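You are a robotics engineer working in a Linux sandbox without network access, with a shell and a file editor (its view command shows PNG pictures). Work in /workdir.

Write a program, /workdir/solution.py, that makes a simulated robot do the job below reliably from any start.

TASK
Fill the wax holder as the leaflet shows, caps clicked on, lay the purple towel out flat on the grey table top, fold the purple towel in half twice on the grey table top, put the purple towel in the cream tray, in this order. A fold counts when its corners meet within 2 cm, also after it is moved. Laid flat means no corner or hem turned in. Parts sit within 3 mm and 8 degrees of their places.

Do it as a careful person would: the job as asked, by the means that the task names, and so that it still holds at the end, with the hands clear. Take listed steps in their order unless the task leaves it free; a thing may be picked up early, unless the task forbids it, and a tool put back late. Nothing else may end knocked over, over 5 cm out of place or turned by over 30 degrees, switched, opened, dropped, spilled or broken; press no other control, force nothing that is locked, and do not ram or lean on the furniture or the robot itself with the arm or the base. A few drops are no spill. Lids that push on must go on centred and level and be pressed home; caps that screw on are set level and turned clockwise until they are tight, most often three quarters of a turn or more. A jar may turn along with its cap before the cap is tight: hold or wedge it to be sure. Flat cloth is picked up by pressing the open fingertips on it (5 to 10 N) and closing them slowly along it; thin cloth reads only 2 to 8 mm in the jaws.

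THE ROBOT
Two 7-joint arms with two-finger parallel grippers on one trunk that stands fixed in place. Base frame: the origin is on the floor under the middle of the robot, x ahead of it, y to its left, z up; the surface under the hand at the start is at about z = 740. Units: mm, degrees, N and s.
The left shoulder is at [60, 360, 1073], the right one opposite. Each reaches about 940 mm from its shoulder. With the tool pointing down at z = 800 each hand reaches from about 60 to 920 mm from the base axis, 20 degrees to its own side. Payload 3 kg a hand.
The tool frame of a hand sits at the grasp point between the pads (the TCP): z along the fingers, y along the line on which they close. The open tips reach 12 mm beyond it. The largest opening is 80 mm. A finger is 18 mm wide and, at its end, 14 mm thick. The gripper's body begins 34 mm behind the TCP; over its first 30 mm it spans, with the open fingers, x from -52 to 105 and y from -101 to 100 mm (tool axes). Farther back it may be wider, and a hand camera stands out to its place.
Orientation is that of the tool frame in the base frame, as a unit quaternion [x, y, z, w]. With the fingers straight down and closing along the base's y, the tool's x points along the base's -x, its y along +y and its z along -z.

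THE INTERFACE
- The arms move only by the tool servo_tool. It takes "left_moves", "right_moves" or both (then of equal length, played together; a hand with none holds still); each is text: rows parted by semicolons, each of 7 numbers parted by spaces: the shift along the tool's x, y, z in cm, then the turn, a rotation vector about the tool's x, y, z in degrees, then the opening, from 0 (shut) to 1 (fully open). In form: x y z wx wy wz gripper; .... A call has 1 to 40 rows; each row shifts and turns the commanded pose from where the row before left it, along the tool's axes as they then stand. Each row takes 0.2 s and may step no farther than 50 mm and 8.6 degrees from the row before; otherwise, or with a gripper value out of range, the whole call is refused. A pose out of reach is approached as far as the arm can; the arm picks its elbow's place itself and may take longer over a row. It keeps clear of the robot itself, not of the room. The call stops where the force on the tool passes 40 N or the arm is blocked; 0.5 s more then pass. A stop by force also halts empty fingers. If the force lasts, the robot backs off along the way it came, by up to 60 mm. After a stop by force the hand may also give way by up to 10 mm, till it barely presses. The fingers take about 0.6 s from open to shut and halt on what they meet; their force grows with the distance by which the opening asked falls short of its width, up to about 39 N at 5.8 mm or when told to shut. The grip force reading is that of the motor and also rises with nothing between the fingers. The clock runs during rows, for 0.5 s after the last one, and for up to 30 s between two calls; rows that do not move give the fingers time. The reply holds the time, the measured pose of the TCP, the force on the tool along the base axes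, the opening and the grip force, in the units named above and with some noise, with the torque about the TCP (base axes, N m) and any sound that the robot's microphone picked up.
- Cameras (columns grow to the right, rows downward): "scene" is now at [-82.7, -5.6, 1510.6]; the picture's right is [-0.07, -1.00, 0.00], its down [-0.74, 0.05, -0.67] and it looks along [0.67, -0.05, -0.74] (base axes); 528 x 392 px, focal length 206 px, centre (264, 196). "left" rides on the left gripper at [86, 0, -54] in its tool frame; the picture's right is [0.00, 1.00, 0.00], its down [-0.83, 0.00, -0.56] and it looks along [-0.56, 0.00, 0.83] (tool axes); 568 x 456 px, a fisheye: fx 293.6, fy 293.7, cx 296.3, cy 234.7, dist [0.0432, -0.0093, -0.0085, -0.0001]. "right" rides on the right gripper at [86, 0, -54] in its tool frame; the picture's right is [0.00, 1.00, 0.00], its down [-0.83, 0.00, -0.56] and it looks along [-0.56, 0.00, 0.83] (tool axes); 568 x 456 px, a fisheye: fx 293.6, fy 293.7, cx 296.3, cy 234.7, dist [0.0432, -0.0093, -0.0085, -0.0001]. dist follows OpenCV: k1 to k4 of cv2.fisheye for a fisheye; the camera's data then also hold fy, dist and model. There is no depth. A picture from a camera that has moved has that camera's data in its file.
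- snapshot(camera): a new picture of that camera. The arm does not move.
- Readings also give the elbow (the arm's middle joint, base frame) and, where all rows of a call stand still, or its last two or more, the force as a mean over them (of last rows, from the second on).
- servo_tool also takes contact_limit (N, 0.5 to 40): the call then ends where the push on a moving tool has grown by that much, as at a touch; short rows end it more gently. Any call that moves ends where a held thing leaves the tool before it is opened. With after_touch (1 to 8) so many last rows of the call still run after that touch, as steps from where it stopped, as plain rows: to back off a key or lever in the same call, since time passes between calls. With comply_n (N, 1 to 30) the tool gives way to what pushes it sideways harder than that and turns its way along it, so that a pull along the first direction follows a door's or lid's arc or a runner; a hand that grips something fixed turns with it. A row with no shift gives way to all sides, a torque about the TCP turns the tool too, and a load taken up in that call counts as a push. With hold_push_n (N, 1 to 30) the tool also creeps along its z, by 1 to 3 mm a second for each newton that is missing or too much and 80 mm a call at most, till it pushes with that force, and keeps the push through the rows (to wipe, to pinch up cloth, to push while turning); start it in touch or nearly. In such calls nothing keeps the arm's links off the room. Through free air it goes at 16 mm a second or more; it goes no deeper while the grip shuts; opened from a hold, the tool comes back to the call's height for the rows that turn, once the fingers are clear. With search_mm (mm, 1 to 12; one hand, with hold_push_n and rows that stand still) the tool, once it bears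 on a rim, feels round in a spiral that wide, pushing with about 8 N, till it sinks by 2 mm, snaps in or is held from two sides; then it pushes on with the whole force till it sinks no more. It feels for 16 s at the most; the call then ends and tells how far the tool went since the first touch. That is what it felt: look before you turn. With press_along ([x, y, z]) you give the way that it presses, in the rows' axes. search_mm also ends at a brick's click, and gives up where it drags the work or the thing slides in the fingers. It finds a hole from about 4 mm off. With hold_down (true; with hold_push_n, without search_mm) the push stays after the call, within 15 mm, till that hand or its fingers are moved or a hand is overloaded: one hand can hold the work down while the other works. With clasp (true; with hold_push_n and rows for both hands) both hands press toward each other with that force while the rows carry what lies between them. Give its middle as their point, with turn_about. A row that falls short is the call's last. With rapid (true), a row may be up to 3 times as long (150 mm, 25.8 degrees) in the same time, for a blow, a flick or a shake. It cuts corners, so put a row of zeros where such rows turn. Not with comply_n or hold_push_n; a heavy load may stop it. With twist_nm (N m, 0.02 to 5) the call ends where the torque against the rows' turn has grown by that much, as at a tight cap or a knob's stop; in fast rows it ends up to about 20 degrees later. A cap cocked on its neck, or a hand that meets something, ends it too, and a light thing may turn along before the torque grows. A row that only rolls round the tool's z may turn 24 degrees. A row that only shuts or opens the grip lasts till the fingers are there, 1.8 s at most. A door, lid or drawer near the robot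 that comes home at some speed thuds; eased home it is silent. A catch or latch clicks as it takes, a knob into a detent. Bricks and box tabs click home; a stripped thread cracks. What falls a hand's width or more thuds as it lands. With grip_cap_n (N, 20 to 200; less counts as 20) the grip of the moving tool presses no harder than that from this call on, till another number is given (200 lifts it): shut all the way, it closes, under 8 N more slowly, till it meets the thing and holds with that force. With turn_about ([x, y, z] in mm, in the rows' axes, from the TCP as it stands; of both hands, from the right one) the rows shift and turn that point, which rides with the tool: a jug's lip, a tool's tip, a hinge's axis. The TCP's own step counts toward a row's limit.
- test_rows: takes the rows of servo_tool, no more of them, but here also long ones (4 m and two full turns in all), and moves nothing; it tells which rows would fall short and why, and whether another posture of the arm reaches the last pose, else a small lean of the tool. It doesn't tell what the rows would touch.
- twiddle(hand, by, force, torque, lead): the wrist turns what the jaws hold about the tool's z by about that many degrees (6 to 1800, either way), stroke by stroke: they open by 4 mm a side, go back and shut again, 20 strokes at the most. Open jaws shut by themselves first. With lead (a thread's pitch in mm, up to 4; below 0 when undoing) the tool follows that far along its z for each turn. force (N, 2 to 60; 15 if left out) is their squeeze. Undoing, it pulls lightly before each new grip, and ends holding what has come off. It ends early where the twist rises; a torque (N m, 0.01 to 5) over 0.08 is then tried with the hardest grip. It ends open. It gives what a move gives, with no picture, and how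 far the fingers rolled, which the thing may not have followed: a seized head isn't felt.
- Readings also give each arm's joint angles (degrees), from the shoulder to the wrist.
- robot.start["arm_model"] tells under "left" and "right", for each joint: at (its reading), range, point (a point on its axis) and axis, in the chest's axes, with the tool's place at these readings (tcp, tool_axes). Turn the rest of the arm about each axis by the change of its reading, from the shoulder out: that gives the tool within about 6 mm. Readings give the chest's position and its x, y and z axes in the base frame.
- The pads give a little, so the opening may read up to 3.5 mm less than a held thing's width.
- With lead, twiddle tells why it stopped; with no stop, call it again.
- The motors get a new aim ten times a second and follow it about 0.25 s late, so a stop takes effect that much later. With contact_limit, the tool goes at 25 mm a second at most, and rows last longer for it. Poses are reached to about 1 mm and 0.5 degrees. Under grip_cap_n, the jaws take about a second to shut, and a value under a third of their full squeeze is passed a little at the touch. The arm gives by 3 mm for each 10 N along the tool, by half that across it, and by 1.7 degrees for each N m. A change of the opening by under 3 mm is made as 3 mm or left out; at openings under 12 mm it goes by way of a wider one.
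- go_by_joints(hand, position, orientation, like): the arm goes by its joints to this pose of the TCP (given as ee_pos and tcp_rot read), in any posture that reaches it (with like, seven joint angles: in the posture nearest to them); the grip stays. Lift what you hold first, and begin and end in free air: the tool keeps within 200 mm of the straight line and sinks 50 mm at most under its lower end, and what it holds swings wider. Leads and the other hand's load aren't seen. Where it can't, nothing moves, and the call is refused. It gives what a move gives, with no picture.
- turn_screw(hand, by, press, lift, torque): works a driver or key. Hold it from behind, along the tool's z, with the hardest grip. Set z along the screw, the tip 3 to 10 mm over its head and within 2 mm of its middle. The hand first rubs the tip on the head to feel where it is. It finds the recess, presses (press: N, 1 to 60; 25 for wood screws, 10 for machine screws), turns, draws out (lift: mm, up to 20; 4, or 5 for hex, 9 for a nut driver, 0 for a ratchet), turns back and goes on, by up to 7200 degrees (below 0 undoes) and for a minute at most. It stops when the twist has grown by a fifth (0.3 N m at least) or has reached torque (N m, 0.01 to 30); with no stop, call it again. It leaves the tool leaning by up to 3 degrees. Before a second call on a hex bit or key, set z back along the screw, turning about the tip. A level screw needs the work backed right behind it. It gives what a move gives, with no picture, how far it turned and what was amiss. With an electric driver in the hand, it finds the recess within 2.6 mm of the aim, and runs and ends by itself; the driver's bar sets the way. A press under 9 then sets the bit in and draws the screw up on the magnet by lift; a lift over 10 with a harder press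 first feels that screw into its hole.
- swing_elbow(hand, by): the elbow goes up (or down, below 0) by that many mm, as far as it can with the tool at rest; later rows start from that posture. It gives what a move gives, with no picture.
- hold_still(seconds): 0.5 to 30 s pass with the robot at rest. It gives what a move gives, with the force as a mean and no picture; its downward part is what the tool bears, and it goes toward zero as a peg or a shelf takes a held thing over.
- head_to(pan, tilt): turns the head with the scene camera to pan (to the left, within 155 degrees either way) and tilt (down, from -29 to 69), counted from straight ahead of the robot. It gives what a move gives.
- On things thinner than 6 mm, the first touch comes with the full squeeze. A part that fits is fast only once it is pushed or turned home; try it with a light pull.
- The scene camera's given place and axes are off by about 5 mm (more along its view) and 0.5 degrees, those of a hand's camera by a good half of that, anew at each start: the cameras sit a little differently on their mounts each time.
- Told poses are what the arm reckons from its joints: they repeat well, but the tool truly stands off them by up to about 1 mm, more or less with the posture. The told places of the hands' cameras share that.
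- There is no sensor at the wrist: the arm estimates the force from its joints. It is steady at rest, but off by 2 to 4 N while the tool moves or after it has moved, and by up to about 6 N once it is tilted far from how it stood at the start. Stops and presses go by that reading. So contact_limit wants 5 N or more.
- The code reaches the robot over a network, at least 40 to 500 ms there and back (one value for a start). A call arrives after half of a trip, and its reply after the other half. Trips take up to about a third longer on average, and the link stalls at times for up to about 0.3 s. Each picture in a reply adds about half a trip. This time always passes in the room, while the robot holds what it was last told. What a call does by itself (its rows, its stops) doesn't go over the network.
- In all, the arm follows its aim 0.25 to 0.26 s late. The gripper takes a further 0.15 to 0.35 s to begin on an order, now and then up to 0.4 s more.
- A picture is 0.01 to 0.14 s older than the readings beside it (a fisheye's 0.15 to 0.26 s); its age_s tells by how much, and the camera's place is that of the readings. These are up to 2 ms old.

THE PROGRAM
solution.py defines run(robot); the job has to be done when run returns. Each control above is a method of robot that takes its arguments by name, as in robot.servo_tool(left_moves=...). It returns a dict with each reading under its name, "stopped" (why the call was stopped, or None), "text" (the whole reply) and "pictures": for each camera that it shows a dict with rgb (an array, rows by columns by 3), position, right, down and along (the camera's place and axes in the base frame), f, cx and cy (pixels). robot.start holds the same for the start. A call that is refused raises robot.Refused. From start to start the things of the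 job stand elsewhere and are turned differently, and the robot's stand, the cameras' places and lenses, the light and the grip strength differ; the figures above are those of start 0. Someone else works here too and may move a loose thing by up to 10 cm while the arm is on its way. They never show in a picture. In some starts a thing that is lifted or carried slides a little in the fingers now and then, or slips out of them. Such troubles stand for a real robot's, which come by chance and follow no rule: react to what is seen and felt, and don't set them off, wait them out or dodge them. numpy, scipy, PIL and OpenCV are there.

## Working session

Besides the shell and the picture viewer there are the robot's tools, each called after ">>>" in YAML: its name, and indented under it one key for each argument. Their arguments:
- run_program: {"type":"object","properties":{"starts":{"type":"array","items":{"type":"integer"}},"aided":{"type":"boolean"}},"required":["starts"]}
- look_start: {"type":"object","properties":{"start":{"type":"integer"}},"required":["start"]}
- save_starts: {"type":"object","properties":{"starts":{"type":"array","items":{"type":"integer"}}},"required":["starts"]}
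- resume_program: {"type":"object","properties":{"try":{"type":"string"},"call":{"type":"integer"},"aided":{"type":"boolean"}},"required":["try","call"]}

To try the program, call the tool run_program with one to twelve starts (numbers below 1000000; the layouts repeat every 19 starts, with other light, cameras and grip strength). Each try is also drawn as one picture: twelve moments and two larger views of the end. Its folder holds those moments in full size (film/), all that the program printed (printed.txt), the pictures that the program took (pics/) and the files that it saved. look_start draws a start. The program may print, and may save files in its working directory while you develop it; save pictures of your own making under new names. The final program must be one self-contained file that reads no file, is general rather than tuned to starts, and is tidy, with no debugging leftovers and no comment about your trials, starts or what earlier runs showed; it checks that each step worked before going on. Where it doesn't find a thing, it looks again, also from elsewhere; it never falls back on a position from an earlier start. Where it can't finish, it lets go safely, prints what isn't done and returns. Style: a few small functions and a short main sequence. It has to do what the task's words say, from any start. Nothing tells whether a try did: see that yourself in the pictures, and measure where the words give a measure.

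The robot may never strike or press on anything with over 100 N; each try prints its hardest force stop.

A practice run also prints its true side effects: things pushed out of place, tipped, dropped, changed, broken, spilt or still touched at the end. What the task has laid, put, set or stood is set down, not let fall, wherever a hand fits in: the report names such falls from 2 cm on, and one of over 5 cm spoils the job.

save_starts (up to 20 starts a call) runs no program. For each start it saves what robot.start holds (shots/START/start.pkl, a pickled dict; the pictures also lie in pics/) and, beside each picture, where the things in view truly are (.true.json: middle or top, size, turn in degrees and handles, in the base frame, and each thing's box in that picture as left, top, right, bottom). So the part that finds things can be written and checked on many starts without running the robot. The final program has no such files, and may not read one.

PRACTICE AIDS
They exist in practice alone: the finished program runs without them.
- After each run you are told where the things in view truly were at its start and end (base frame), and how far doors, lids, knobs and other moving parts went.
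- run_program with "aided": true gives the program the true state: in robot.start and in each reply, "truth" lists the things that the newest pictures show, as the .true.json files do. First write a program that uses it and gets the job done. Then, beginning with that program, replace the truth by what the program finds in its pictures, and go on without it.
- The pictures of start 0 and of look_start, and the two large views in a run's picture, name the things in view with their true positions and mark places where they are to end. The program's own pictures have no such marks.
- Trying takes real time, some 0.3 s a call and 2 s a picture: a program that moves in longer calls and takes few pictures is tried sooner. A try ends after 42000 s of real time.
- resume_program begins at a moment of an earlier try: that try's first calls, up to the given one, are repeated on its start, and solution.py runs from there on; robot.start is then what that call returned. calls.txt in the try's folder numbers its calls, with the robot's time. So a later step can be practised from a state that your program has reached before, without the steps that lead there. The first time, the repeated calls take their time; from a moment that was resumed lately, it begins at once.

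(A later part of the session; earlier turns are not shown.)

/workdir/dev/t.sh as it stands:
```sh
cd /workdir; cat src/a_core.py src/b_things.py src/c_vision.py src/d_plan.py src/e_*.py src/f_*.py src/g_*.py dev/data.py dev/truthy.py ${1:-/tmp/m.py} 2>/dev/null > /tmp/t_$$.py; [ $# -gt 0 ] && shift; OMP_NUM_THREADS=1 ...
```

```bash
cd /workdir && sh dev/t.sh dev/dry.py 2>&1 | tail -5; cat src/*.py > solution.py && python3 -c "import solution" && cp solution.py bak/solution_137.py && cp -r src bak/src_137 && python3 -m pyflakes solution.py 2>&1 | head; grep -n "open(\|truth\|pickle\|imwrite" solution.py; cat dev/gaps.py
```

```text
dry ok 148
dry ok 148
python3.13: No module named pyflakes
import sys, ast, numpy as np
for l in sys.stdin:
    n, c = l.split(None, 1); c = np.array(ast.literal_eval(c.strip()))
    print(n, round(max(np.linalg.norm((a - b)[:2]) for a in c for b in c), 1), round(max(np.linalg.norm(a - b) for a in c for b in c), 1))
```

>>> run_program:
  starts: [482,483,484,485,486,487,488,489,490,491,492,493]

```text
start 482: the program ran to its end; ended at 847 s after 468 calls; force stops 0; side effects: none; picture: runs/137_start482/film.png
truly, at the start (base frame, mm): wooden holder middle [638.0, 472.0, 757.0], turned -167.0 degrees; yellow wax cartridge middle [511.0, 270.0, 800.0], turned -77.0 degrees; pink wax cartridge middle [659.0, 192.0, 800.0], turned -125.0 degrees; green oil bottle middle [852.0, 309.0, 788.0], turned -42.0 degrees; blue talc shaker middle [593.0, 312.0, 780.0], turned 118.0 degrees; cartridge cap middle [702.0, 127.0, 753.0], turned -168.0 degrees; cartridge cap middle [799.0, 241.0, 753.0], turned -105.0 degrees; talc cap middle [775.0, 166.0, 748.0], turned 130.0 degrees; purple towel middle [713.0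, -76.0, 768.0], its own corners [[629.0, -116.0, 743.0], [746.0, -85.0, 743.0], [847.0, 23.0, 748.0], [601.0, -16.0, 745.0]], 27% lying open; grey table top top [860.0, -50.0, 740.0], turned -90.0 degrees; cream tray inside top [665.0, -385.0, 744.0], turned -90.0 degrees; cream tray middle [665.0, -385.0, 754.0], turned -90.0 degrees
truly, at the end (base frame, mm): wooden holder middle [639.0, 472.0, 757.0], turned -166.0 degrees; yellow wax cartridge middle [682.0, 449.0, 806.0], turned 14.0 degrees; pink wax cartridge middle [612.0, 433.0, 806.0], turned 14.0 degrees; green oil bottle middle [667.0, 507.0, 794.0], turned -107.0 degrees; blue talc shaker middle [599.0, 489.0, 786.0], turned 13.0 degrees; cartridge cap middle [612.0, 433.0, 859.0], turned 13.0 degrees; cartridge cap middle [682.0, 449.0, 859.0], turned 14.0 degrees; talc cap middle [599.0, 489.0, 825.0], turned -170.0 degrees; purple towel middle [696.0, -434.0, 756.0], its own corners [[795.0, -492.0, 747.0], [787.0, -507.0, 776.0], [793.0, -502.0, 752.0], [795.0, -499.0, 747.0]], 26% lying open; grey table top top [860.0, -50.0, 740.0], turned -90.0 degrees; cream tray inside top [664.0, -389.0, 744.0], turned -91.0 degrees; cream tray middle [664.0, -389.0, 754.0], turned -91.0 degrees
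done

start 483: the program ran to its end; ended at 1878 s after 1038 calls; force stops 0; side effects: none; picture: runs/137_start483/film.png
truly, at the start (base frame, mm): wooden holder middle [625.0, 268.0, 757.0], turned 163.0 degrees; yellow wax cartridge middle [762.0, 199.0, 800.0], turned 17.0 degrees; pink wax cartridge middle [770.0, 124.0, 800.0], turned 64.0 degrees; green oil bottle middle [787.0, 475.0, 788.0], turned -71.0 degrees; blue talc shaker middle [633.0, 405.0, 780.0], turned 47.0 degrees; cartridge cap middle [747.0, 306.0, 753.0], turned 80.0 degrees; cartridge cap middle [918.0, 272.0, 753.0], turned 3.0 degrees; talc cap middle [586.0, 77.0, 748.0], turned 122.0 degrees; purple towel middle [681.0, -72.0, 769.0], its own corners [[637.0, -151.0, 743.0], [716.0, -71.0, 743.0], [747.0, 61.0, 754.0], [556.0, -68.0, 744.0]], 25% lying open; grey table top top [860.0, -50.0, 740.0], turned -90.0 degrees; cream tray inside top [665.0, -385.0, 744.0], turned -90.0 degrees; cream tray middle [665.0, -385.0, 754.0], turned -90.0 degrees
truly, at the end (base frame, mm): wooden holder middle [626.0, 268.0, 757.0], turned 163.0 degrees; yellow wax cartridge middle [652.0, 227.0, 806.0], turned -17.0 degrees; pink wax cartridge middle [583.0, 249.0, 806.0], turned 163.0 degrees; green oil bottle middle [669.0, 282.0, 794.0], turned -136.0 degrees; blue talc shaker middle [600.0, 303.0, 786.0], turned 21.0 degrees; cartridge cap middle [583.0, 249.0, 859.0], turned 163.0 degrees; cartridge cap middle [652.0, 227.0, 859.0], turned 163.0 degrees; talc cap middle [600.0, 303.0, 825.0], turned 107.0 degrees; purple towel middle [694.0, -427.0, 759.0], its own corners [[795.0, -494.0, 777.0], [765.0, -498.0, 746.0], [776.0, -499.0, 748.0], [790.0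, -500.0, 753.0]], 26% lying open; grey table top top [860.0, -50.0, 740.0], turned -90.0 degrees; cream tray inside top [665.0, -388.0, 744.0], turned -90.0 degrees; cream tray middle [665.0, -388.0, 754.0], turned -90.0 degrees
looking again: the folded towel's corners don't meet
looking again: the towel's corner can't be taken
looking again: the towel's corner can't be taken
done

start 484: the program ran to its end; ended at 1107 s after 524 calls; force stops 0; side effects: none; picture: runs/137_start484/film.png
truly, at the start (base frame, mm): wooden holder middle [532.0, 317.0, 757.0], turned -85.0 degrees; yellow wax cartridge middle [759.0, 289.0, 800.0], turned 142.0 degrees; pink wax cartridge middle [768.0, 413.0, 800.0], turned 97.0 degrees; green oil bottle middle [670.0, 381.0, 788.0], turned -42.0 degrees; blue talc shaker middle [837.0, 435.0, 780.0], turned 13.0 degrees; cartridge cap middle [742.0, 218.0, 753.0], turned 90.0 degrees; cartridge cap middle [592.0, 473.0, 753.0], turned 45.0 degrees; talc cap middle [677.0, 279.0, 748.0], turned 131.0 degrees; purple towel middle [645.0, -55.0, 768.0], its own corners [[603.0, -133.0, 743.0], [667.0, -35.0, 744.0], [689.0, 87.0, 756.0], [513.0, -77.0, 743.0]], 25% lying open; grey table top top [810.0, 0.0, 740.0], turned -90.0 degrees; cream tray inside top [615.0, -335.0, 744.0], turned -90.0 degrees; cream tray middle [615.0, -335.0, 754.0], turned -90.0 degrees
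truly, at the end (base frame, mm): wooden holder middle [533.0, 317.0, 757.0], turned -85.0 degrees; yellow wax cartridge middle [563.0, 355.0, 806.0], turned 95.0 degrees; pink wax cartridge middle [569.0, 284.0, 806.0], turned 95.0 degrees; green oil bottle middle [504.0, 351.0, 794.0], turned 100.0 degrees; blue talc shaker middle [511.0, 279.0, 786.0], turned 55.0 degrees; cartridge cap middle [569.0, 284.0, 859.0], turned 95.0 degrees; cartridge cap middle [563.0, 355.0, 859.0], turned 95.0 degrees; talc cap middle [511.0, 279.0, 825.0], turned 169.0 degrees; purple towel middle [646.0, -385.0, 756.0], its own corners [[740.0, -448.0, 747.0], [744.0, -446.0, 776.0], [743.0, -457.0, 753.0], [741.0, -454.0, 748.0]], 25% lying open; grey table top top [810.0, 0.0, 740.0], turned -90.0 degrees; cream tray inside top [614.0, -343.0, 744.0], turned -91.0 degrees; cream tray middle [614.0, -343.0, 754.0], turned -91.0 degrees
looking again: the talc cap is not where it was
done

start 485: the program ran to its end; ended at 919 s after 499 calls; force stops 0; side effects: none; picture: runs/137_start485/film.png
truly, at the start (base frame, mm): wooden holder middle [466.0, 228.0, 757.0], turned -91.0 degrees; yellow wax cartridge middle [664.0, 169.0, 800.0], turned 115.0 degrees; pink wax cartridge middle [787.0, -27.0, 800.0], turned 60.0 degrees; green oil bottle middle [708.0, 306.0, 788.0], turned 12.0 degrees; blue talc shaker middle [788.0, 180.0, 780.0], turned 107.0 degrees; cartridge cap middle [775.0, 341.0, 753.0], turned 7.0 degrees; cartridge cap middle [634.0, 371.0, 753.0], turned -155.0 degrees; talc cap middle [796.0, 106.0, 748.0], turned 49.0 degrees; purple towel middle [630.0, -112.0, 767.0], its own corners [[560.0, -167.0, 743.0], [664.0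, -111.0, 743.0], [730.0, 3.0, 754.0], [501.0, -79.0, 743.0]], 25% lying open; grey table top top [760.0, -100.0, 740.0], turned -90.0 degrees; cream tray inside top [565.0, -435.0, 744.0], turned -90.0 degrees; cream tray middle [565.0, -435.0, 754.0], turned -90.0 degrees
truly, at the end (base frame, mm): wooden holder middle [467.0, 228.0, 757.0], turned -91.0 degrees; yellow wax cartridge middle [499.0, 263.0, 806.0], turned 89.0 degrees; pink wax cartridge middle [499.0, 191.0, 806.0], turned -90.0 degrees; green oil bottle middle [441.0, 264.0, 794.0], turned 65.0 degrees; blue talc shaker middle [441.0, 192.0, 786.0], turned 130.0 degrees; cartridge cap middle [499.0, 263.0, 859.0], turned -90.0 degrees; cartridge cap middle [499.0, 191.0, 859.0], turned -91.0 degrees; talc cap middle [441.0, 192.0, 825.0], turned 89.0 degrees; purple towel middle [592.0, -491.0, 756.0], its own corners [[680.0, -554.0, 750.0], [692.0, -554.0, 775.0], [684.0, -564.0, 753.0], [682.0, -563.0, 747.0]], 26% lying open; grey table top top [760.0, -100.0, 740.0], turned -90.0 degrees; cream tray inside top [564.0, -448.0, 744.0], turned -92.0 degrees; cream tray middle [564.0, -448.0, 754.0], turned -92.0 degrees
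done

start 486: the program ran to its end; ended at 904 s after 514 calls; force stops 0; side effects: none; picture: runs/137_start486/film.png
truly, at the start (base frame, mm): wooden holder middle [577.0, 380.0, 757.0], turned 74.0 degrees; yellow wax cartridge middle [858.0, 294.0, 800.0], turned -14.0 degrees; pink wax cartridge middle [631.0, 234.0, 800.0], turned 77.0 degrees; green oil bottle middle [624.0, 552.0, 788.0], turned 77.0 degrees; blue talc shaker middle [530.0, 541.0, 780.0], turned -76.0 degrees; cartridge cap middle [865.0, 204.0, 753.0], turned 161.0 degrees; cartridge cap middle [693.0, 381.0, 753.0], turned 105.0 degrees; talc cap middle [780.0, 394.0, 748.0], turned -166.0 degrees; purple towel middle [600.0, 13.0, 767.0], its own corners [[545.0, -63.0, 743.0], [637.0, 16.0, 742.0], [686.0, 140.0, 756.0], [466.0, 31.0, 745.0]], 27% lying open; grey table top top [810.0, 50.0, 740.0], turned -90.0 degrees; cream tray inside top [615.0, -285.0, 744.0], turned -90.0 degrees; cream tray middle [615.0, -285.0, 754.0], turned -90.0 degrees
truly, at the end (base frame, mm): wooden holder middle [578.0, 380.0, 757.0], turned 74.0 degrees; yellow wax cartridge middle [538.0, 354.0, 806.0], turned -106.0 degrees; pink wax cartridge middle [558.0, 424.0, 806.0], turned 74.0 degrees; green oil bottle middle [592.0, 338.0, 794.0], turned 16.0 degrees; blue talc shaker middle [614.0, 407.0, 786.0], turned 144.0 degrees; cartridge cap middle [558.0, 424.0, 859.0], turned 74.0 degrees; cartridge cap middle [538.0, 354.0, 859.0], turned -106.0 degrees; talc cap middle [614.0, 407.0, 825.0], turned 163.0 degrees; purple towel middle [648.0, -327.0, 758.0], its own corners [[738.0, -393.0, 747.0], [746.0, -390.0, 777.0], [740.0, -397.0, 749.0], [743.0,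 -393.0, 752.0]], 25% lying open; grey table top top [810.0, 50.0, 740.0], turned -90.0 degrees; cream tray inside top [615.0, -285.0, 744.0], turned -90.0 degrees; cream tray middle [615.0, -285.0, 754.0], turned -90.0 degrees
looking again: the part slipped out
done

start 487: the program ran to its end; ended at 1102 s after 558 calls; force stops 0; side effects: none; picture: runs/137_start487/film.png
truly, at the start (base frame, mm): wooden holder middle [448.0, 165.0, 757.0], turned -1.0 degrees; yellow wax cartridge middle [567.0, 313.0, 800.0], turned -175.0 degrees; pink wax cartridge middle [760.0, 365.0, 800.0], turned -33.0 degrees; green oil bottle middle [639.0, 441.0, 788.0], turned -133.0 degrees; blue talc shaker middle [692.0, 276.0, 780.0], turned -173.0 degrees; cartridge cap middle [809.0, 297.0, 753.0], turned 166.0 degrees; cartridge cap middle [625.0, 125.0, 753.0], turned -76.0 degrees; talc cap middle [446.0, 298.0, 748.0], turned 98.0 degrees; purple towel middle [500.0, -66.0, 769.0], its own corners [[436.0, -130.0, 743.0], [536.0, -70.0, 744.0], [603.0, 44.0, 754.0], [366.0, -45.0, 743.0]], 27% lying open; grey table top top [660.0, -50.0, 740.0], turned -90.0 degrees; cream tray inside top [465.0, -385.0, 744.0], turned -90.0 degrees; cream tray middle [465.0, -385.0, 754.0], turned -90.0 degrees; waxing leaflet middle [808.0, 13.0, 873.0], turned -91.0 degrees
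truly, at the end (base frame, mm): wooden holder middle [448.0, 165.0, 757.0], turned -1.0 degrees; yellow wax cartridge middle [413.0, 197.0, 806.0], turned 179.0 degrees; pink wax cartridge middle [484.0, 196.0, 806.0], turned 179.0 degrees; green oil bottle middle [413.0, 139.0, 794.0], turned 171.0 degrees; blue talc shaker middle [484.0, 137.0, 786.0], turned -88.0 degrees; cartridge cap middle [413.0, 197.0, 859.0], turned -1.0 degrees; cartridge cap middle [484.0, 196.0, 859.0], turned -1.0 degrees; talc cap middle [484.0, 137.0, 825.0], turned 125.0 degrees; purple towel middle [495.0, -441.0, 757.0], its own corners [[594.0, -498.0, 748.0], [587.0, -510.0, 781.0], [590.0, -509.0, 747.0], [592.0, -504.0, 747.0]], 25% lying open; grey table top top [660.0, -50.0, 740.0], turned -90.0 degrees; cream tray inside top [464.0, -395.0, 744.0], turned -91.0 degrees; cream tray middle [464.0, -395.0, 754.0], turned -91.0 degrees
looking again: the part slipped out
done

start 488: the program ran to its end; ended at 973 s after 546 calls; force stops 0; side effects: none; picture: runs/137_start488/film.png
truly, at the start (base frame, mm): wooden holder middle [492.0, 270.0, 757.0], turned -67.0 degrees; yellow wax cartridge middle [788.0, 397.0, 800.0], turned 38.0 degrees; pink wax cartridge middle [626.0, 200.0, 800.0], turned -89.0 degrees; green oil bottle middle [683.0, 386.0, 788.0], turned 30.0 degrees; blue talc shaker middle [759.0, 37.0, 780.0], turned -96.0 degrees; cartridge cap middle [618.0, 69.0, 753.0], turned 160.0 degrees; cartridge cap middle [684.0, 127.0, 753.0], turned -116.0 degrees; talc cap middle [700.0, 275.0, 748.0], turned 158.0 degrees; purple towel middle [587.0, -129.0, 770.0], its own corners [[518.0, -179.0, 743.0], [623.0, -124.0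, 744.0], [696.0, -17.0, 757.0], [454.0, -90.0, 744.0]], 26% lying open; grey table top top [760.0, -100.0, 740.0], turned -90.0 degrees; cream tray inside top [565.0, -435.0, 744.0], turned -90.0 degrees; cream tray middle [565.0, -435.0, 754.0], turned -90.0 degrees
truly, at the end (base frame, mm): wooden holder middle [492.0, 270.0, 757.0], turned -67.0 degrees; yellow wax cartridge middle [508.0, 316.0, 806.0], turned -68.0 degrees; pink wax cartridge middle [537.0, 249.0, 806.0], turned -67.0 degrees; green oil bottle middle [454.0, 294.0, 794.0], turned 76.0 degrees; blue talc shaker middle [484.0, 227.0, 786.0], turned 31.0 degrees; cartridge cap middle [537.0, 249.0, 859.0], turned 113.0 degrees; cartridge cap middle [508.0, 316.0, 859.0], turned -67.0 degrees; talc cap middle [484.0, 227.0, 825.0], turned -109.0 degrees; purple towel middle [595.0, -487.0, 757.0], its own corners [[682.0, -555.0, 747.0], [689.0, -544.0, 780.0], [690.0, -558.0, 757.0], [693.0, -558.0, 751.0]], 25% lying open; grey table top top [760.0, -100.0, 740.0], turned -90.0 degrees; cream tray inside top [564.0, -444.0, 744.0], turned -91.0 degrees; cream tray middle [564.0, -444.0, 754.0], turned -91.0 degrees
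done

start 489: the program ran to its end; ended at 1091 s after 518 calls; force stops 0; side effects: none; picture: runs/137_start489/film.png
truly, at the start (base frame, mm): wooden holder middle [586.0, 277.0, 757.0], turned 114.0 degrees; yellow wax cartridge middle [762.0, 263.0, 800.0], turned -47.0 degrees; pink wax cartridge middle [824.0, 201.0, 800.0], turned -55.0 degrees; green oil bottle middle [738.0, 435.0, 788.0], turned -162.0 degrees; blue talc shaker middle [825.0, 86.0, 780.0], turned 164.0 degrees; cartridge cap middle [727.0, 370.0, 753.0], turned -108.0 degrees; cartridge cap middle [829.0, 363.0, 753.0], turned 154.0 degrees; talc cap middle [831.0, 450.0, 748.0], turned -161.0 degrees; purple towel middle [686.0, -42.0, 771.0], its own corners [[611.0, -94.0, 743.0], [719.0, -42.0, 744.0], [796.0, 65.0, 756.0], [555.0, -4.0, 745.0]], 26% lying open; grey table top top [810.0, 0.0, 740.0], turned -90.0 degrees; cream tray inside top [615.0, -335.0, 744.0], turned -90.0 degrees; cream tray middle [615.0, -335.0, 754.0], turned -90.0 degrees
truly, at the end (base frame, mm): wooden holder middle [587.0, 277.0, 757.0], turned 114.0 degrees; yellow wax cartridge middle [573.0, 231.0, 806.0], turned -66.0 degrees; pink wax cartridge middle [544.0, 296.0, 806.0], turned -66.0 degrees; green oil bottle middle [625.0, 254.0, 794.0], turned 83.0 degrees; blue talc shaker middle [597.0, 320.0, 786.0], turned 51.0 degrees; cartridge cap middle [544.0, 296.0, 859.0], turned -66.0 degrees; cartridge cap middle [573.0, 231.0, 859.0], turned 114.0 degrees; talc cap middle [597.0, 320.0, 825.0], turned 126.0 degrees; purple towel middle [648.0, -382.0, 757.0], its own corners [[746.0, -440.0, 747.0], [740.0, -453.0, 782.0], [742.0, -452.0, 747.0], [746.0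, -447.0, 747.0]], 25% lying open; grey table top top [810.0, 0.0, 740.0], turned -90.0 degrees; cream tray inside top [615.0, -338.0, 744.0], turned -91.0 degrees; cream tray middle [615.0, -338.0, 754.0], turned -91.0 degrees
looking again: the part slipped out
done

start 490: the program ran to its end; ended at 902 s after 457 calls; force stops 0; side effects: none; picture: runs/137_start490/film.png
truly, at the start (base frame, mm): wooden holder middle [488.0, 534.0, 757.0], turned 6.0 degrees; yellow wax cartridge middle [601.0, 156.0, 800.0], turned 95.0 degrees; pink wax cartridge middle [708.0, 178.0, 800.0], turned -56.0 degrees; green oil bottle middle [731.0, 299.0, 788.0], turned -90.0 degrees; blue talc shaker middle [507.0, 294.0, 780.0], turned -31.0 degrees; cartridge cap middle [448.0, 148.0, 753.0], turned 111.0 degrees; cartridge cap middle [724.0, 395.0, 753.0], turned 7.0 degrees; talc cap middle [371.0, 171.0, 748.0], turned 47.0 degrees; purple towel middle [548.0, -29.0, 771.0], its own corners [[477.0, -81.0, 743.0], [580.0, -27.0, 744.0], [652.0, 86.0, 756.0], [416.0, -2.0, 743.0]], 25% lying open; grey table top top [660.0, 0.0, 740.0], turned -90.0 degrees; cream tray inside top [465.0, -335.0, 744.0], turned -90.0 degrees; cream tray middle [465.0, -335.0, 754.0], turned -90.0 degrees
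truly, at the end (base frame, mm): wooden holder middle [489.0, 533.0, 757.0], turned 6.0 degrees; yellow wax cartridge middle [451.0, 562.0, 806.0], turned -174.0 degrees; pink wax cartridge middle [522.0, 569.0, 806.0], turned 5.0 degrees; green oil bottle middle [456.0, 504.0, 794.0], turned 29.0 degrees; blue talc shaker middle [528.0, 512.0, 786.0], turned 118.0 degrees; cartridge cap middle [451.0, 562.0, 859.0], turned -174.0 degrees; cartridge cap middle [522.0, 569.0, 859.0], turned 5.0 degrees; talc cap middle [528.0, 512.0, 825.0], turned -175.0 degrees; purple towel middle [496.0, -385.0, 756.0], its own corners [[593.0, -450.0, 747.0], [593.0, -445.0, 776.0], [593.0, -457.0, 755.0], [593.0, -455.0, 750.0]], 26% lying open; grey table top top [660.0, 0.0, 740.0], turned -90.0 degrees; cream tray inside top [464.0, -343.0, 744.0], turned -91.0 degrees; cream tray middle [464.0, -343.0, 754.0], turned -91.0 degrees
done

start 491: the program ran to its end; ended at 1422 s after 746 calls; force stops 0; side effects: none; picture: runs/137_start491/film.png
truly, at the start (base frame, mm): wooden holder middle [491.0, 331.0, 757.0], turned -71.0 degrees; yellow wax cartridge middle [765.0, -27.0, 800.0], turned -46.0 degrees; pink wax cartridge middle [678.0, 119.0, 800.0], turned 151.0 degrees; green oil bottle middle [637.0, 177.0, 788.0], turned -101.0 degrees; blue talc shaker middle [662.0, 259.0, 780.0], turned 113.0 degrees; cartridge cap middle [716.0, 429.0, 753.0], turned -41.0 degrees; cartridge cap middle [477.0, -1.0, 753.0], turned -114.0 degrees; talc cap middle [708.0, 345.0, 748.0], turned -82.0 degrees; purple towel middle [600.0, -143.0, 770.0], its own corners [[540.0, -206.0, 743.0], [637.0, -144.0, 744.0], [697.0, -21.0, 756.0],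 [467.0, -140.0, 745.0]], 26% lying open; grey table top top [760.0, -100.0, 740.0], turned -90.0 degrees; cream tray inside top [565.0, -435.0, 744.0], turned -90.0 degrees; cream tray middle [565.0, -435.0, 754.0], turned -90.0 degrees
truly, at the end (base frame, mm): wooden holder middle [492.0, 331.0, 757.0], turned -71.0 degrees; yellow wax cartridge middle [511.0, 375.0, 806.0], turned -71.0 degrees; pink wax cartridge middle [535.0, 307.0, 806.0], turned 109.0 degrees; green oil bottle middle [456.0, 357.0, 794.0], turned 2.0 degrees; blue talc shaker middle [480.0, 288.0, 786.0], turned -84.0 degrees; cartridge cap middle [511.0, 375.0, 859.0], turned -71.0 degrees; cartridge cap middle [535.0, 307.0, 859.0], turned -71.0 degrees; talc cap middle [480.0, 288.0, 825.0], turned -76.0 degrees; purple towel middle [598.0, -480.0, 757.0], its own corners [[690.0, -546.0, 771.0], [677.0, -552.0, 746.0], [695.0, -552.0, 751.0], [693.0, -553.0, 756.0]], 25% lying open; grey table top top [760.0, -100.0, 740.0], turned -90.0 degrees; cream tray inside top [565.0, -439.0, 744.0], turned -91.0 degrees; cream tray middle [565.0, -439.0, 754.0], turned -91.0 degrees
looking again: the cartridge cap is not where it was
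looking again: the fold's corners don't meet
looking again: the towel's corner can't be taken
done

start 492: the program ran to its end; ended at 1673 s after 801 calls; force stops 0; side effects: none; picture: runs/137_start492/film.png
truly, at the start (base frame, mm): wooden holder middle [391.0, 394.0, 757.0], turned -79.0 degrees; yellow wax cartridge middle [566.0, 429.0, 800.0], turned 37.0 degrees; pink wax cartridge middle [734.0, 271.0, 800.0], turned 18.0 degrees; green oil bottle middle [482.0, 533.0, 788.0], turned 157.0 degrees; blue talc shaker middle [638.0, 353.0, 780.0], turned -110.0 degrees; cartridge cap middle [445.0, 213.0, 753.0], turned 32.0 degrees; cartridge cap middle [586.0, 519.0, 753.0], turned 112.0 degrees; talc cap middle [606.0, 244.0, 748.0], turned 23.0 degrees; purple towel middle [434.0, 56.0, 768.0], its own corners [[367.0, 1.0, 743.0], [471.0, 55.0, 743.0], [543.0, 165.0, 755.0], [302.0, 89.0, 743.0]], 26% lying open; grey table top top [660.0, 50.0, 740.0], turned -90.0 degrees; cream tray inside top [465.0, -285.0, 744.0], turned -90.0 degrees; cream tray middle [465.0, -285.0, 754.0], turned -90.0 degrees
truly, at the end (base frame, mm): wooden holder middle [391.0, 394.0, 757.0], turned -79.0 degrees; yellow wax cartridge middle [416.0, 436.0, 806.0], turned -79.0 degrees; pink wax cartridge middle [429.0, 365.0, 806.0], turned -79.0 degrees; green oil bottle middle [358.0, 425.0, 794.0], turned 154.0 degrees; blue talc shaker middle [373.0, 354.0, 786.0], turned -41.0 degrees; cartridge cap middle [429.0, 365.0, 859.0], turned 101.0 degrees; cartridge cap middle [416.0, 436.0, 859.0], turned 101.0 degrees; talc cap middle [373.0, 354.0, 825.0], turned 136.0 degrees; purple towel middle [490.0, -344.0, 757.0], its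 own corners [[572.0, -416.0, 747.0], [587.0, -406.0, 780.0], [580.0, -418.0, 757.0], [576.0, -417.0, 752.0]], 26% lying open; grey table top top [660.0, 50.0, 740.0], turned -90.0 degrees; cream tray inside top [463.0, -302.0, 744.0], turned -92.0 degrees; cream tray middle [463.0, -302.0, 754.0], turned -92.0 degrees
looking again: the cartridge cap is not in the jaws
looking again: the folded towel's corners don't meet
done

start 493: the program ran to its end; ended at 857 s after 476 calls; force stops 0; side effects: none; picture: runs/137_start493/film.png
truly, at the start (base frame, mm): wooden holder middle [529.0, 262.0, 757.0], turned -86.0 degrees; yellow wax cartridge middle [725.0, 294.0, 800.0], turned 51.0 degrees; pink wax cartridge middle [637.0, 276.0, 800.0], turned 171.0 degrees; green oil bottle middle [719.0, 203.0, 788.0], turned -92.0 degrees; blue talc shaker middle [617.0, 386.0, 780.0], turned 29.0 degrees; cartridge cap middle [560.0, 499.0, 753.0], turned 79.0 degrees; cartridge cap middle [807.0, 379.0, 753.0], turned 153.0 degrees; talc cap middle [819.0, 246.0, 748.0], turned 23.0 degrees; purple towel middle [665.0, -8.0, 770.0], its own corners [[600.0, -74.0, 743.0], [696.0, -10.0, 743.0], [758.0, 114.0, 756.0], [535.0, 12.0, 747.0]], 26% lying open; grey table top top [810.0, 0.0, 740.0], turned -90.0 degrees; cream tray inside top [615.0, -335.0, 744.0], turned -90.0 degrees
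truly, at the end (base frame, mm): wooden holder middle [529.0, 261.0, 757.0], turned -86.0 degrees; yellow wax cartridge middle [560.0, 300.0, 806.0], turned 94.0 degrees; pink wax cartridge middle [565.0, 228.0, 806.0], turned 94.0 degrees; green oil bottle middle [501.0, 296.0, 794.0], turned -24.0 degrees; blue talc shaker middle [507.0, 223.0, 786.0], turned 133.0 degrees; cartridge cap middle [560.0, 300.0, 859.0], turned 94.0 degrees; cartridge cap middle [565.0, 228.0, 859.0], turned 94.0 degrees; talc cap middle [507.0, 223.0, 825.0], turned 29.0 degrees; purple towel middle [646.0, -383.0, 757.0], its own corners [[742.0, -447.0, 750.0], [739.0, -448.0, 782.0], [734.0, -456.0, 752.0], [738.0, -451.0, 752.0]], 25% lying open; grey table top top [810.0, 0.0, 740.0], turned -90.0 degrees; cream tray inside top [614.0, -342.0, 744.0], turned -91.0 degrees; cream tray middle [614.0, -342.0, 754.0], turned -91.0 degrees
done
```

```bash
cd /workdir && python3 dev/gaps.py <<'E'
482 [[795.0, -492.0, 747.0], [787.0, -507.0, 776.0], [793.0, -502.0, 752.0], [795.0, -499.0, 747.0]]
483 [[795.0, -494.0, 777.0], [765.0, -498.0, 746.0], [776.0, -499.0, 748.0], [790.0, -500.0, 753.0]]
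484 [[740.0, -448.0, 747.0], [744.0, -446.0, 776.0], [743.0, -457.0, 753.0], [741.0, -454.0, 748.0]]
485 [[680.0, -554.0, 750.0], [692.0, -554.0, 775.0], [684.0, -564.0, 753.0], [682.0, -563.0, 747.0]]
486 [[738.0, -393.0, 747.0], [746.0, -390.0, 777.0], [740.0, -397.0, 749.0], [743.0, -393.0, 752.0]]
487 [[594.0, -498.0, 748.0], [587.0, -510.0, 781.0], [590.0, -509.0, 747.0], [592.0, -504.0, 747.0]]
488 [[682.0, -555.0, 747.0], [689.0, -544.0, 780.0], [690.0, -558.0, 757.0], [693.0, -558.0, 751.0]]
489 [[746.0, -440.0, 747.0], [740.0, -453.0, 782.0], [742.0, -452.0, 747.0], [746.0, -447.0, 747.0]]
490 [[593.0, -450.0, 747.0], [593.0, -445.0, 776.0], [593.0, -457.0, 755.0], [593.0, -455.0, 750.0]]
491 [[690.0, -546.0, 771.0], [677.0, -552.0, 746.0], [695.0, -552.0, 751.0], [693.0, -553.0, 756.0]]
492 [[572.0, -416.0, 747.0], [587.0, -406.0, 780.0], [580.0, -418.0, 757.0], [576.0, -417.0, 752.0]]
493 [[742.0, -447.0, 750.0], [739.0, -448.0, 782.0], [734.0, -456.0, 752.0], [738.0, -451.0, 752.0]]
E
```

```text
482 17.0 33.6
483 30.3 43.3
484 11.0 29.3
485 13.5 31.1
486 9.2 31.2
487 13.9 35.8
488 14.6 35.5
489 14.3 37.8
490 12.0 29.4
491 18.0 28.8
492 18.0 37.6
493 12.0 32.2
```

View /workdir/runs/137_start483/film.png

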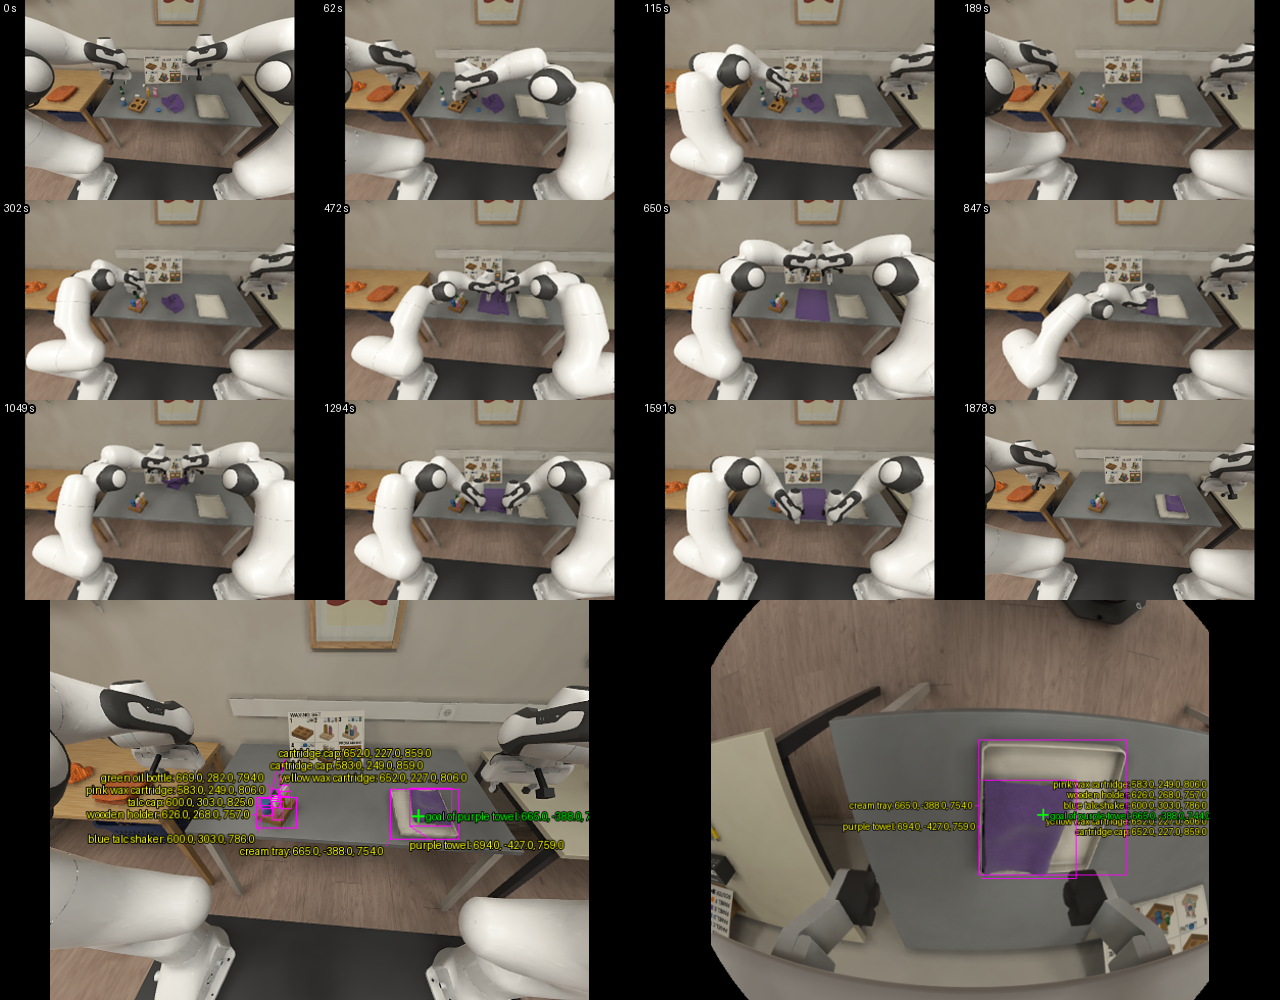

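```bash
cd /workdir && cat dev/tw.py dev/fl.py dev/x5.py; echo ------; cat dev/hook.py dev/run1.py; echo -----; cat dev/lastn.py; ls -t dev | head -20; ls runs/137_start489/pics | tail -15; tail -60 runs/137_start489/calls.txt | cut -c1-130
```

```text
def own(rig=None):
    t = [t for t in SPY[0].truth if 'towel' in t['name']]
    return (np.array(t[0]['own_corners']), t[0].get('lies_open')) if t else (None, None)
def ri(a): return str(np.round(np.asarray(a, float)).astype(int).tolist()).replace(' ', '')
_ov = overlook
def overlook(bench, height=4):
    o = _ov(bench, height); c = corners_in(o); t, op = own()
    s = 'OVER d%03d seen %s sides %s area %.3f' % (SPY[0].k, ri(c), ri(sides_of(c)), cv2.contourArea(o.astype(np.float32)) / 409 / 296)
    if t is not None: s += ' own %s open %s' % (ri(t), op)
    if t is not None: s += ' gaps %s' % ri([np.linalg.norm((t[i] - t[j])[:2]) for i in range(4) for j in range(i)])
    LOG(s)
    if LOUD: print(s)
    return o
_hp = hem_poses
def hem_poses(corners, *a):
    t, op = own(); s = '  hem %s own %s' % (ri(corners), None if t is None else ri(t)); LOG(s); return _hp(corners, *a)
trace('choose_corners', lambda a, r: [(h, '%.0f' % t.doubt, ri(t.point), ri(heading(t.outward)), m) for h, t, m in r])
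trace('lies_flat', lambda a, r: r)
for n in ('pinch', 'hang', 'take_corners', 'towel_place', 'draw_nearer'): trace(n, lambda a, r: r)
def resumed(robot, folder=None):
    import glob
    folder = folder or sorted(glob.glob('../*_start%d/state.pkl' % start_no()))[0].split('/')[1]
    SPY.append(Spy(robot)); rig = Rig(SPY[0]); bench = Bench(rig)
    st = pickle.load(open('../%s/state.pkl' % folder, 'rb'))
    P = lambda p: None if p is None else Pose(p[0], Rotation.from_quat(p[1]))
    bench.corner = np.array([st[0], 600.]) if np.ndim(st[0]) == 0 else st[0]
    bench.holder, bench.leaflet, bench.tray = map(P, st[1:4]); rig.mount.update(st[4])
    for p in bench.parts: p.placed = p.snapped = True
    bench.towel = np.array([bench.corner[0] + 190, bench.tray.pos[1] + 340])
    bench.place = towel_place(bench)
    return bench

_rel = release
def release(bench, hands, *a):
    if PICS:
        for h in hands: bench.rig.look(h)
    rig = bench.rig; LOG('REL d%03d %s' % (SPY[0].k, [(ri(rig.pos(h)), rig.width(h)) for h in hands]))
    _rel(bench, hands, *a)
PICS = False

LOUD = False
_carry = carry
def carry(bench, ways, **k):
    r = _carry(bench, ways, **k)
    if PICS == 2:
        for h in ways: bench.rig.look(h)
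    return r
FL = {}
_so = swing_over
def swing_over(bench, starts, far, how, shares):
    rig = bench.rig
    if shares[0][0] < 0.2: FL['start'] = {h: rig.pos(h) for h in SIDE}; FL['w'] = [rig.width(h) for h in SIDE]
    else: FL['seen'] = far.copy(); FL['mid'] = own()[0]
    _so(bench, starts, far, how, shares)
    FL['end'] = {h: rig.pos(h) for h in SIDE}
_fold = fold
def fold(bench, outline, how):
    FL.clear(); FL['pre'] = own()[0]
    try: return _fold(bench, outline, how)
    finally:
        t = own()[0]
        if t is not None and FL.get('mid') is not None:
            pre, mid = FL['pre'], FL['mid']; s = 'F%d w%s' % (how.layers, FL['w'])
            if how.layers == 1:
                far = sorted(np.argsort(-pre[:, 0])[:2], key=lambda i: -pre[i, 1]); near = sorted(np.argsort(pre[:, 0])[:2], key=lambda i: -pre[i, 1])
                FL1[:] = near
                side = unit((mid[far[0]] - mid[far[1]])[:2]); M = np.array([[side[1], -side[0]], side]).T
                for k, h in enumerate(SIDE):
                    f = mid[far[k], :2]
                    s += ' | %s L%.0f seen%s end%s moved%s err%s' % (h[0], ((f - FL['start'][h][:2]) @ M)[0], ri((FL['seen'][k] - f) @ M), ri((FL['end'][h][:2] - f) @ M), ri((t[far[k], :2] - f) @ M), ri((t[near[k]] - t[far[k]])[:2] @ M))
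            else:
                far = np.argsort(-pre[:, 0])[:2]; near = np.argsort(pre[:, 0])[:2]
                ob, ib = sorted(far, key=lambda i: pre[i, 2]); ot, it = sorted(near, key=lambda i: pre[i, 2]); ORDER[:] = [ob, ib, it, ot]
                side = unit(FL['seen'][0] - FL['seen'][1]); M = np.array([[side[1], -side[0]], side]).T; f = mid[ob, :2]
                s += ' pre far%s near%s | L%.0f seen%s mid%s end%s moved%s | %s' % (ri((pre[ib] - pre[ob])[:2] @ M), ri((pre[it] - pre[ot])[:2] @ M), ((f - FL['start']['left'][:2]) @ M)[0], ri((FL['seen'][0] - f) @ M), ri((mid[ib, :2] - f) @ M), ri((FL['end']['left'][:2] - f) @ M), ri((t[ob, :2] - f) @ M), stack(M))
            LOG(s)
FL1, ORDER = [], []
def stack(M):
    t = own()[0]; o = ORDER or list(np.argsort(t[:, 2]))
    return 'ib,it,ot %s max %.0f' % (ri((t[o[1:]] - t[o[0]])[:, :2] @ M), max(np.linalg.norm((t[i] - t[j])[:2]) for i in range(4) for j in range(i)))
_pit = put_in_tray
def put_in_tray(bench, outline):
    try: return _pit(bench, outline)
    finally:
        if own()[0] is not None:
            s = 'TRAY ' + stack(TRAYM(bench)); print(s); LOG(s)
def TRAYM(bench):
    x = bench.tray.rot.apply([1, 0, 0])[:2] * (1 if bench.tray.pos[0] > 520 else -1); return np.array([[-x[1], x[0]], -x]).T

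_sc = gather
def gather(bench, outline):
    r = _sc(bench, outline); bench.rig.look('right'); c = corners_in(outline); a = ahead_of(c)
    s = 'SCOOP %s w %.1f z %.1f %s' % (r, bench.rig.width('right'), bench.rig.pos('right')[2], '' if own()[0] is None else stack(np.array([a, [-a[1], a[0]]]).T)); print(s); LOG(s)
    return r
_if = is_folded
def is_folded(outline, how, *a):
    r = _if(outline, how, *a); s = ' is_folded %s %s %.3f' % (r, ri(sides_of(corners_in(outline))), area_of(outline)); r or print(s); LOG(s); return r

def TRAYM(bench): return tray_frame(bench).rot.as_matrix()[:2, :2]
def gather(bench, outline):
    r = _sc(bench, outline); s = 'SCOOP %s w %.1f' % (r, bench.rig.width('right')); r or print(s); LOG(s); return r
put_in_tray = _pit
_ss = see_stack
def see_stack(bench, *a):
    import sys; o = _ss(bench, *a); t = own()[0]; f = tray_frame(bench); p = f.inv().apply(np.insert(o, 2, 740, axis=1))[:, :2]
    if t is not None: s = ' %s %s z%s %s%s' % (sys._getframe(1).f_code.co_name[:6], stack(TRAYM(bench)), ri(t[ORDER or slice(None), 2] - t[:, 2].min()), ri(p.min(0)), ri(p.max(0))); print(s[1] + s.split()[4], end=' '); LOG(s)
    return o
_ga = gather
def gather(bench, outline):
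    print(' gather at call', SPY[0].n); return _ga(bench, outline)
def dump(bench, name='state.pkl'):
    tp = lambda p: None if p is None else (p.pos, p.rot.as_quat())
    pickle.dump((bench.corner, tp(bench.holder), tp(bench.leaflet), tp(bench.tray), bench.rig.mount, SPY[0].n, SPY[0].k, bench.cloth), open(name, 'wb'))
def stage(name):
    f = globals()[name]
    def g(bench, *a):
        r = f(bench, *a); s = '== %s ok call %d t%.0f' % (name, SPY[0].n, bench.rig.now['time']); print(s); LOG(s); dump(bench); return r
    globals()[name] = g
for n in ('fill_holder', 'lay_flat', 'spin'): stage(n)
_run = run
def run(robot):
    SPY.append(Spy(robot)); _run(SPY[0])
    t, op = own()
    if t is not None: print('END own', ri(t), 'gaps', ri([np.linalg.norm((t[i] - t[j])[:2]) for i in range(4) for j in range(i)]))
------


# ================================================================ dev hooks
import os, time, pickle
VERB = False
def run_no(): return int(os.getcwd().split('/')[-1].split('_')[0])
def start_no(): return int(os.getcwd().split('start')[-1].split('_')[0])
def r1(v): return str(np.round(np.asarray(v, float), 1).tolist()).replace(' ', '')
TRUTH = {}
class Spy:
    def __init__(s, robot): s.r = robot; s.start = robot.start; s.Refused = robot.Refused; s.n = 0; s.k = 0; s.note(robot.start); s.log = open('log.txt', 'w')
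    def note(s, r):
        seen = {}; s.truth = r.get('truth') or []
        for t in r.get('truth', []) or []: seen.setdefault(t['name'], []).append(t)
        TRUTH.update(seen); s.seen = seen
    def __getattr__(s, name):
        f = getattr(s.r, name)
        def call(**kw):
            r = f(**kw); s.n += 1
            if name == 'snapshot': s.note(r)
            known = ('time', 'left_', 'right_', 'chest', 'head pan', 'left joints', 'right joints', 'stops so far')
            e = [l for l in r['text'].split('\n') if not l.startswith(known)]
            line = '%d %s %s' % (s.n, name, {k: v for k, v in kw.items() if not k.endswith('moves')})
            for h in ('left', 'right'):
                if h + '_moves' in kw and h + '_ee_pos' in r:
                    line += ' | %s n%d %s F%s w%s/%s j%s' % (h[0], kw[h + '_moves'].count(';') + 1, r1(r[h + '_ee_pos']), r1(r[h + '_contact_force']), r[h + '_grip_width'], r[h + '_gripper_force'], str(np.round(r[h + '_joint angles']).astype(int).tolist()).replace(' ', ''))
            line += ' t%s %s' % (r.get('time'), e if name != 'snapshot' else '')
            s.log.write(line + '\n'); s.log.flush()
            if VERB: print(line)
            return r
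        return call
def say(rig, *a):
    print(*a); rig.robot.log.write('   # ' + ' '.join(map(str, a)) + '\n')
def trace(name, show=lambda a, r: '', loud=False):
    f = globals()[name]
    def g(*a, **k):
        t0 = time.time()
        try: r = f(*a, **k)
        except Exception as e: LOG('%s RAISED %r' % (name, e)); raise
        LOG('%s %.1fs %s' % (name, time.time() - t0, show(a, r)))
        if loud: print(' ', name, show(a, r))
        return r
    globals()[name] = g
SPY = []
def LOG(s): SPY[0].log.write('   # ' + s + '\n'); SPY[0].log.flush()
def ps(p): return 'None' if p is None else '%s y%.0f t%.0f' % (r1(p.pos), heading(p.rot.apply([1, 0, 0])), p.tilt())
_fit = fit
def fit(views, kind, pose, *a, **k):
    r = _fit(views, kind, pose, *a, **k)
    if (len(views) == 1 and k.get('frame') is None) or k.get('calibrate'): LOG('fit %s -> %s d%s sc %.2f n%d' % (kind.name, ps(r.pose), r1(r.pose.pos - pose.pos), r.score, r.seen))
    return r
trace('search', lambda a, r: '%s %s sc %.2f' % (a[1].name, ps(r.pose), r.score))
trace('choose_grip', lambda a, r: '%s c%.0f %s side %d' % (a[1].kind.name, r.cost, ps(r.tool), r.unfit))
trace('pick_up'); trace('put_down'); trace('lower_in'); trace('on_its_seat', lambda a, r: r); trace('best_hand', lambda a, r: r); trace('press_cap_home'); trace('press', lambda a, r: r)
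_ns = note_sliding
def note_sliding(bench, view):
    h = bench.hold; _ns(bench, view)
    if bench.hold is not h: d = bench.hold.pose.pos - h.pose.pos; print('SLID', h.part.kind.name, r1(d), r1((bench.hold.pose.rot * h.pose.rot.inv()).as_rotvec(degrees=True))); LOG('SLID')
_look = Rig.look
def look(self, hand):
    v = _look(self, hand); SPY[0].k = getattr(SPY[0], 'k', 0) + 1
    pickle.dump((hand, v.lens, SPY[0].truth, v.tool.pos, v.tool.rot.as_quat(), self.width(hand), self.mount[hand].copy()), open('d%03d.pkl' % SPY[0].k, 'wb')); LOG('look d%03d' % SPY[0].k)
    return v
Rig.look = look

trace('slide_of', lambda a, r: r1(r))
trace('calibrated', lambda a, r: r1(a[0][0].mount))
-----
import sys, glob
from PIL import Image
# usage: run idx... (negative index from the end)
fs = [f for f in sorted(glob.glob('/workdir/runs/' + sys.argv[1] + '/pics/*.png'), key=lambda f: int(f.split('/')[-1].split('_')[0]))]
ims = [Image.open(fs[int(a)]) for a in sys.argv[2:]]
n = min(3, len(ims)); W = Image.new('RGB', (568 * n, 456 * ((len(ims) + 2) // 3)))
for i, m in enumerate(ims): W.paste(m, (568 * (i % 3), 456 * (i // 3)))
W.save('/workdir/dev/a.png')
x37.py
a.png
b.png
mc.py
x36.py
gaps.py
x35.py
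x34.py
x33.py
x32.py
lastn.py
x31.py
dry.py
hem.py
hem2.py
hem.pkl
hemdata.py
fl.py
x30.py
x29.py
511_right.png
520_right.json
520_right.png
523_right.json
523_right.png
536_right.json
536_right.png
545_right.json
545_right.png
553_right.json
553_right.png
561_right.json
561_right.png
570_right.json
570_right.png
459 959.9 s servo_tool
460 962.4 s servo_tool
461 964.1 s servo_tool
462 965.2 s servo_tool
463 967.6 s servo_tool
464 970.5 s servo_tool
465 971.9 s hold_still
466 972.3 s snapshot
467 974.2 s servo_tool
468 975.5 s hold_still
469 975.9 s snapshot
470 977.9 s servo_tool
471 980.0 s servo_tool
472 981.7 s servo_tool
473 985.7 s servo_tool
474 986.9 s servo_tool
475 995.6 s servo_tool
476 998.3 s servo_tool
477 1000.0 s servo_tool
478 1004.5 s servo_tool
479 1006.6 s servo_tool
480 1009.5 s servo_tool
481 1010.8 s hold_still
482 1011.2 s snapshot
483 1015.6 s servo_tool
484 1017.9 s servo_tool
485 1021.4 s servo_tool
486 1023.1 s servo_tool
487 1025.4 s servo_tool
488 1030.9 s servo_tool
489 1032.3 s hold_still
490 1032.6 s snapshot
491 1035.2 s servo_tool
492 1037.5 s servo_tool
493 1040.8 s servo_tool
494 1042.5 s servo_tool
495 1044.8 s servo_tool
496 1047.8 s servo_tool
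497 1049.2 s hold_still
498 1049.5 s snapshot
499 1051.9 s servo_tool
500 1054.9 s servo_tool
501 1056.6 s servo_tool
502 1058.3 s servo_tool
503 1060.9 s servo_tool
504 1063.7 s servo_tool
505 1065.1 s hold_still
506 1065.5 s snapshot
507 1068.1 s servo_tool
508 1070.8 s servo_tool
509 1072.5 s servo_tool
510 1073.5 s servo_tool
511 1076.0 s servo_tool
512 1079.1 s servo_tool
513 1080.5 s hold_still
514 1080.9 s snapshot
515 1083.0 s servo_tool
516 1084.1 s go_by_joints
517 1089.0 s servo_tool
518 1090.5 s go_by_joints
```

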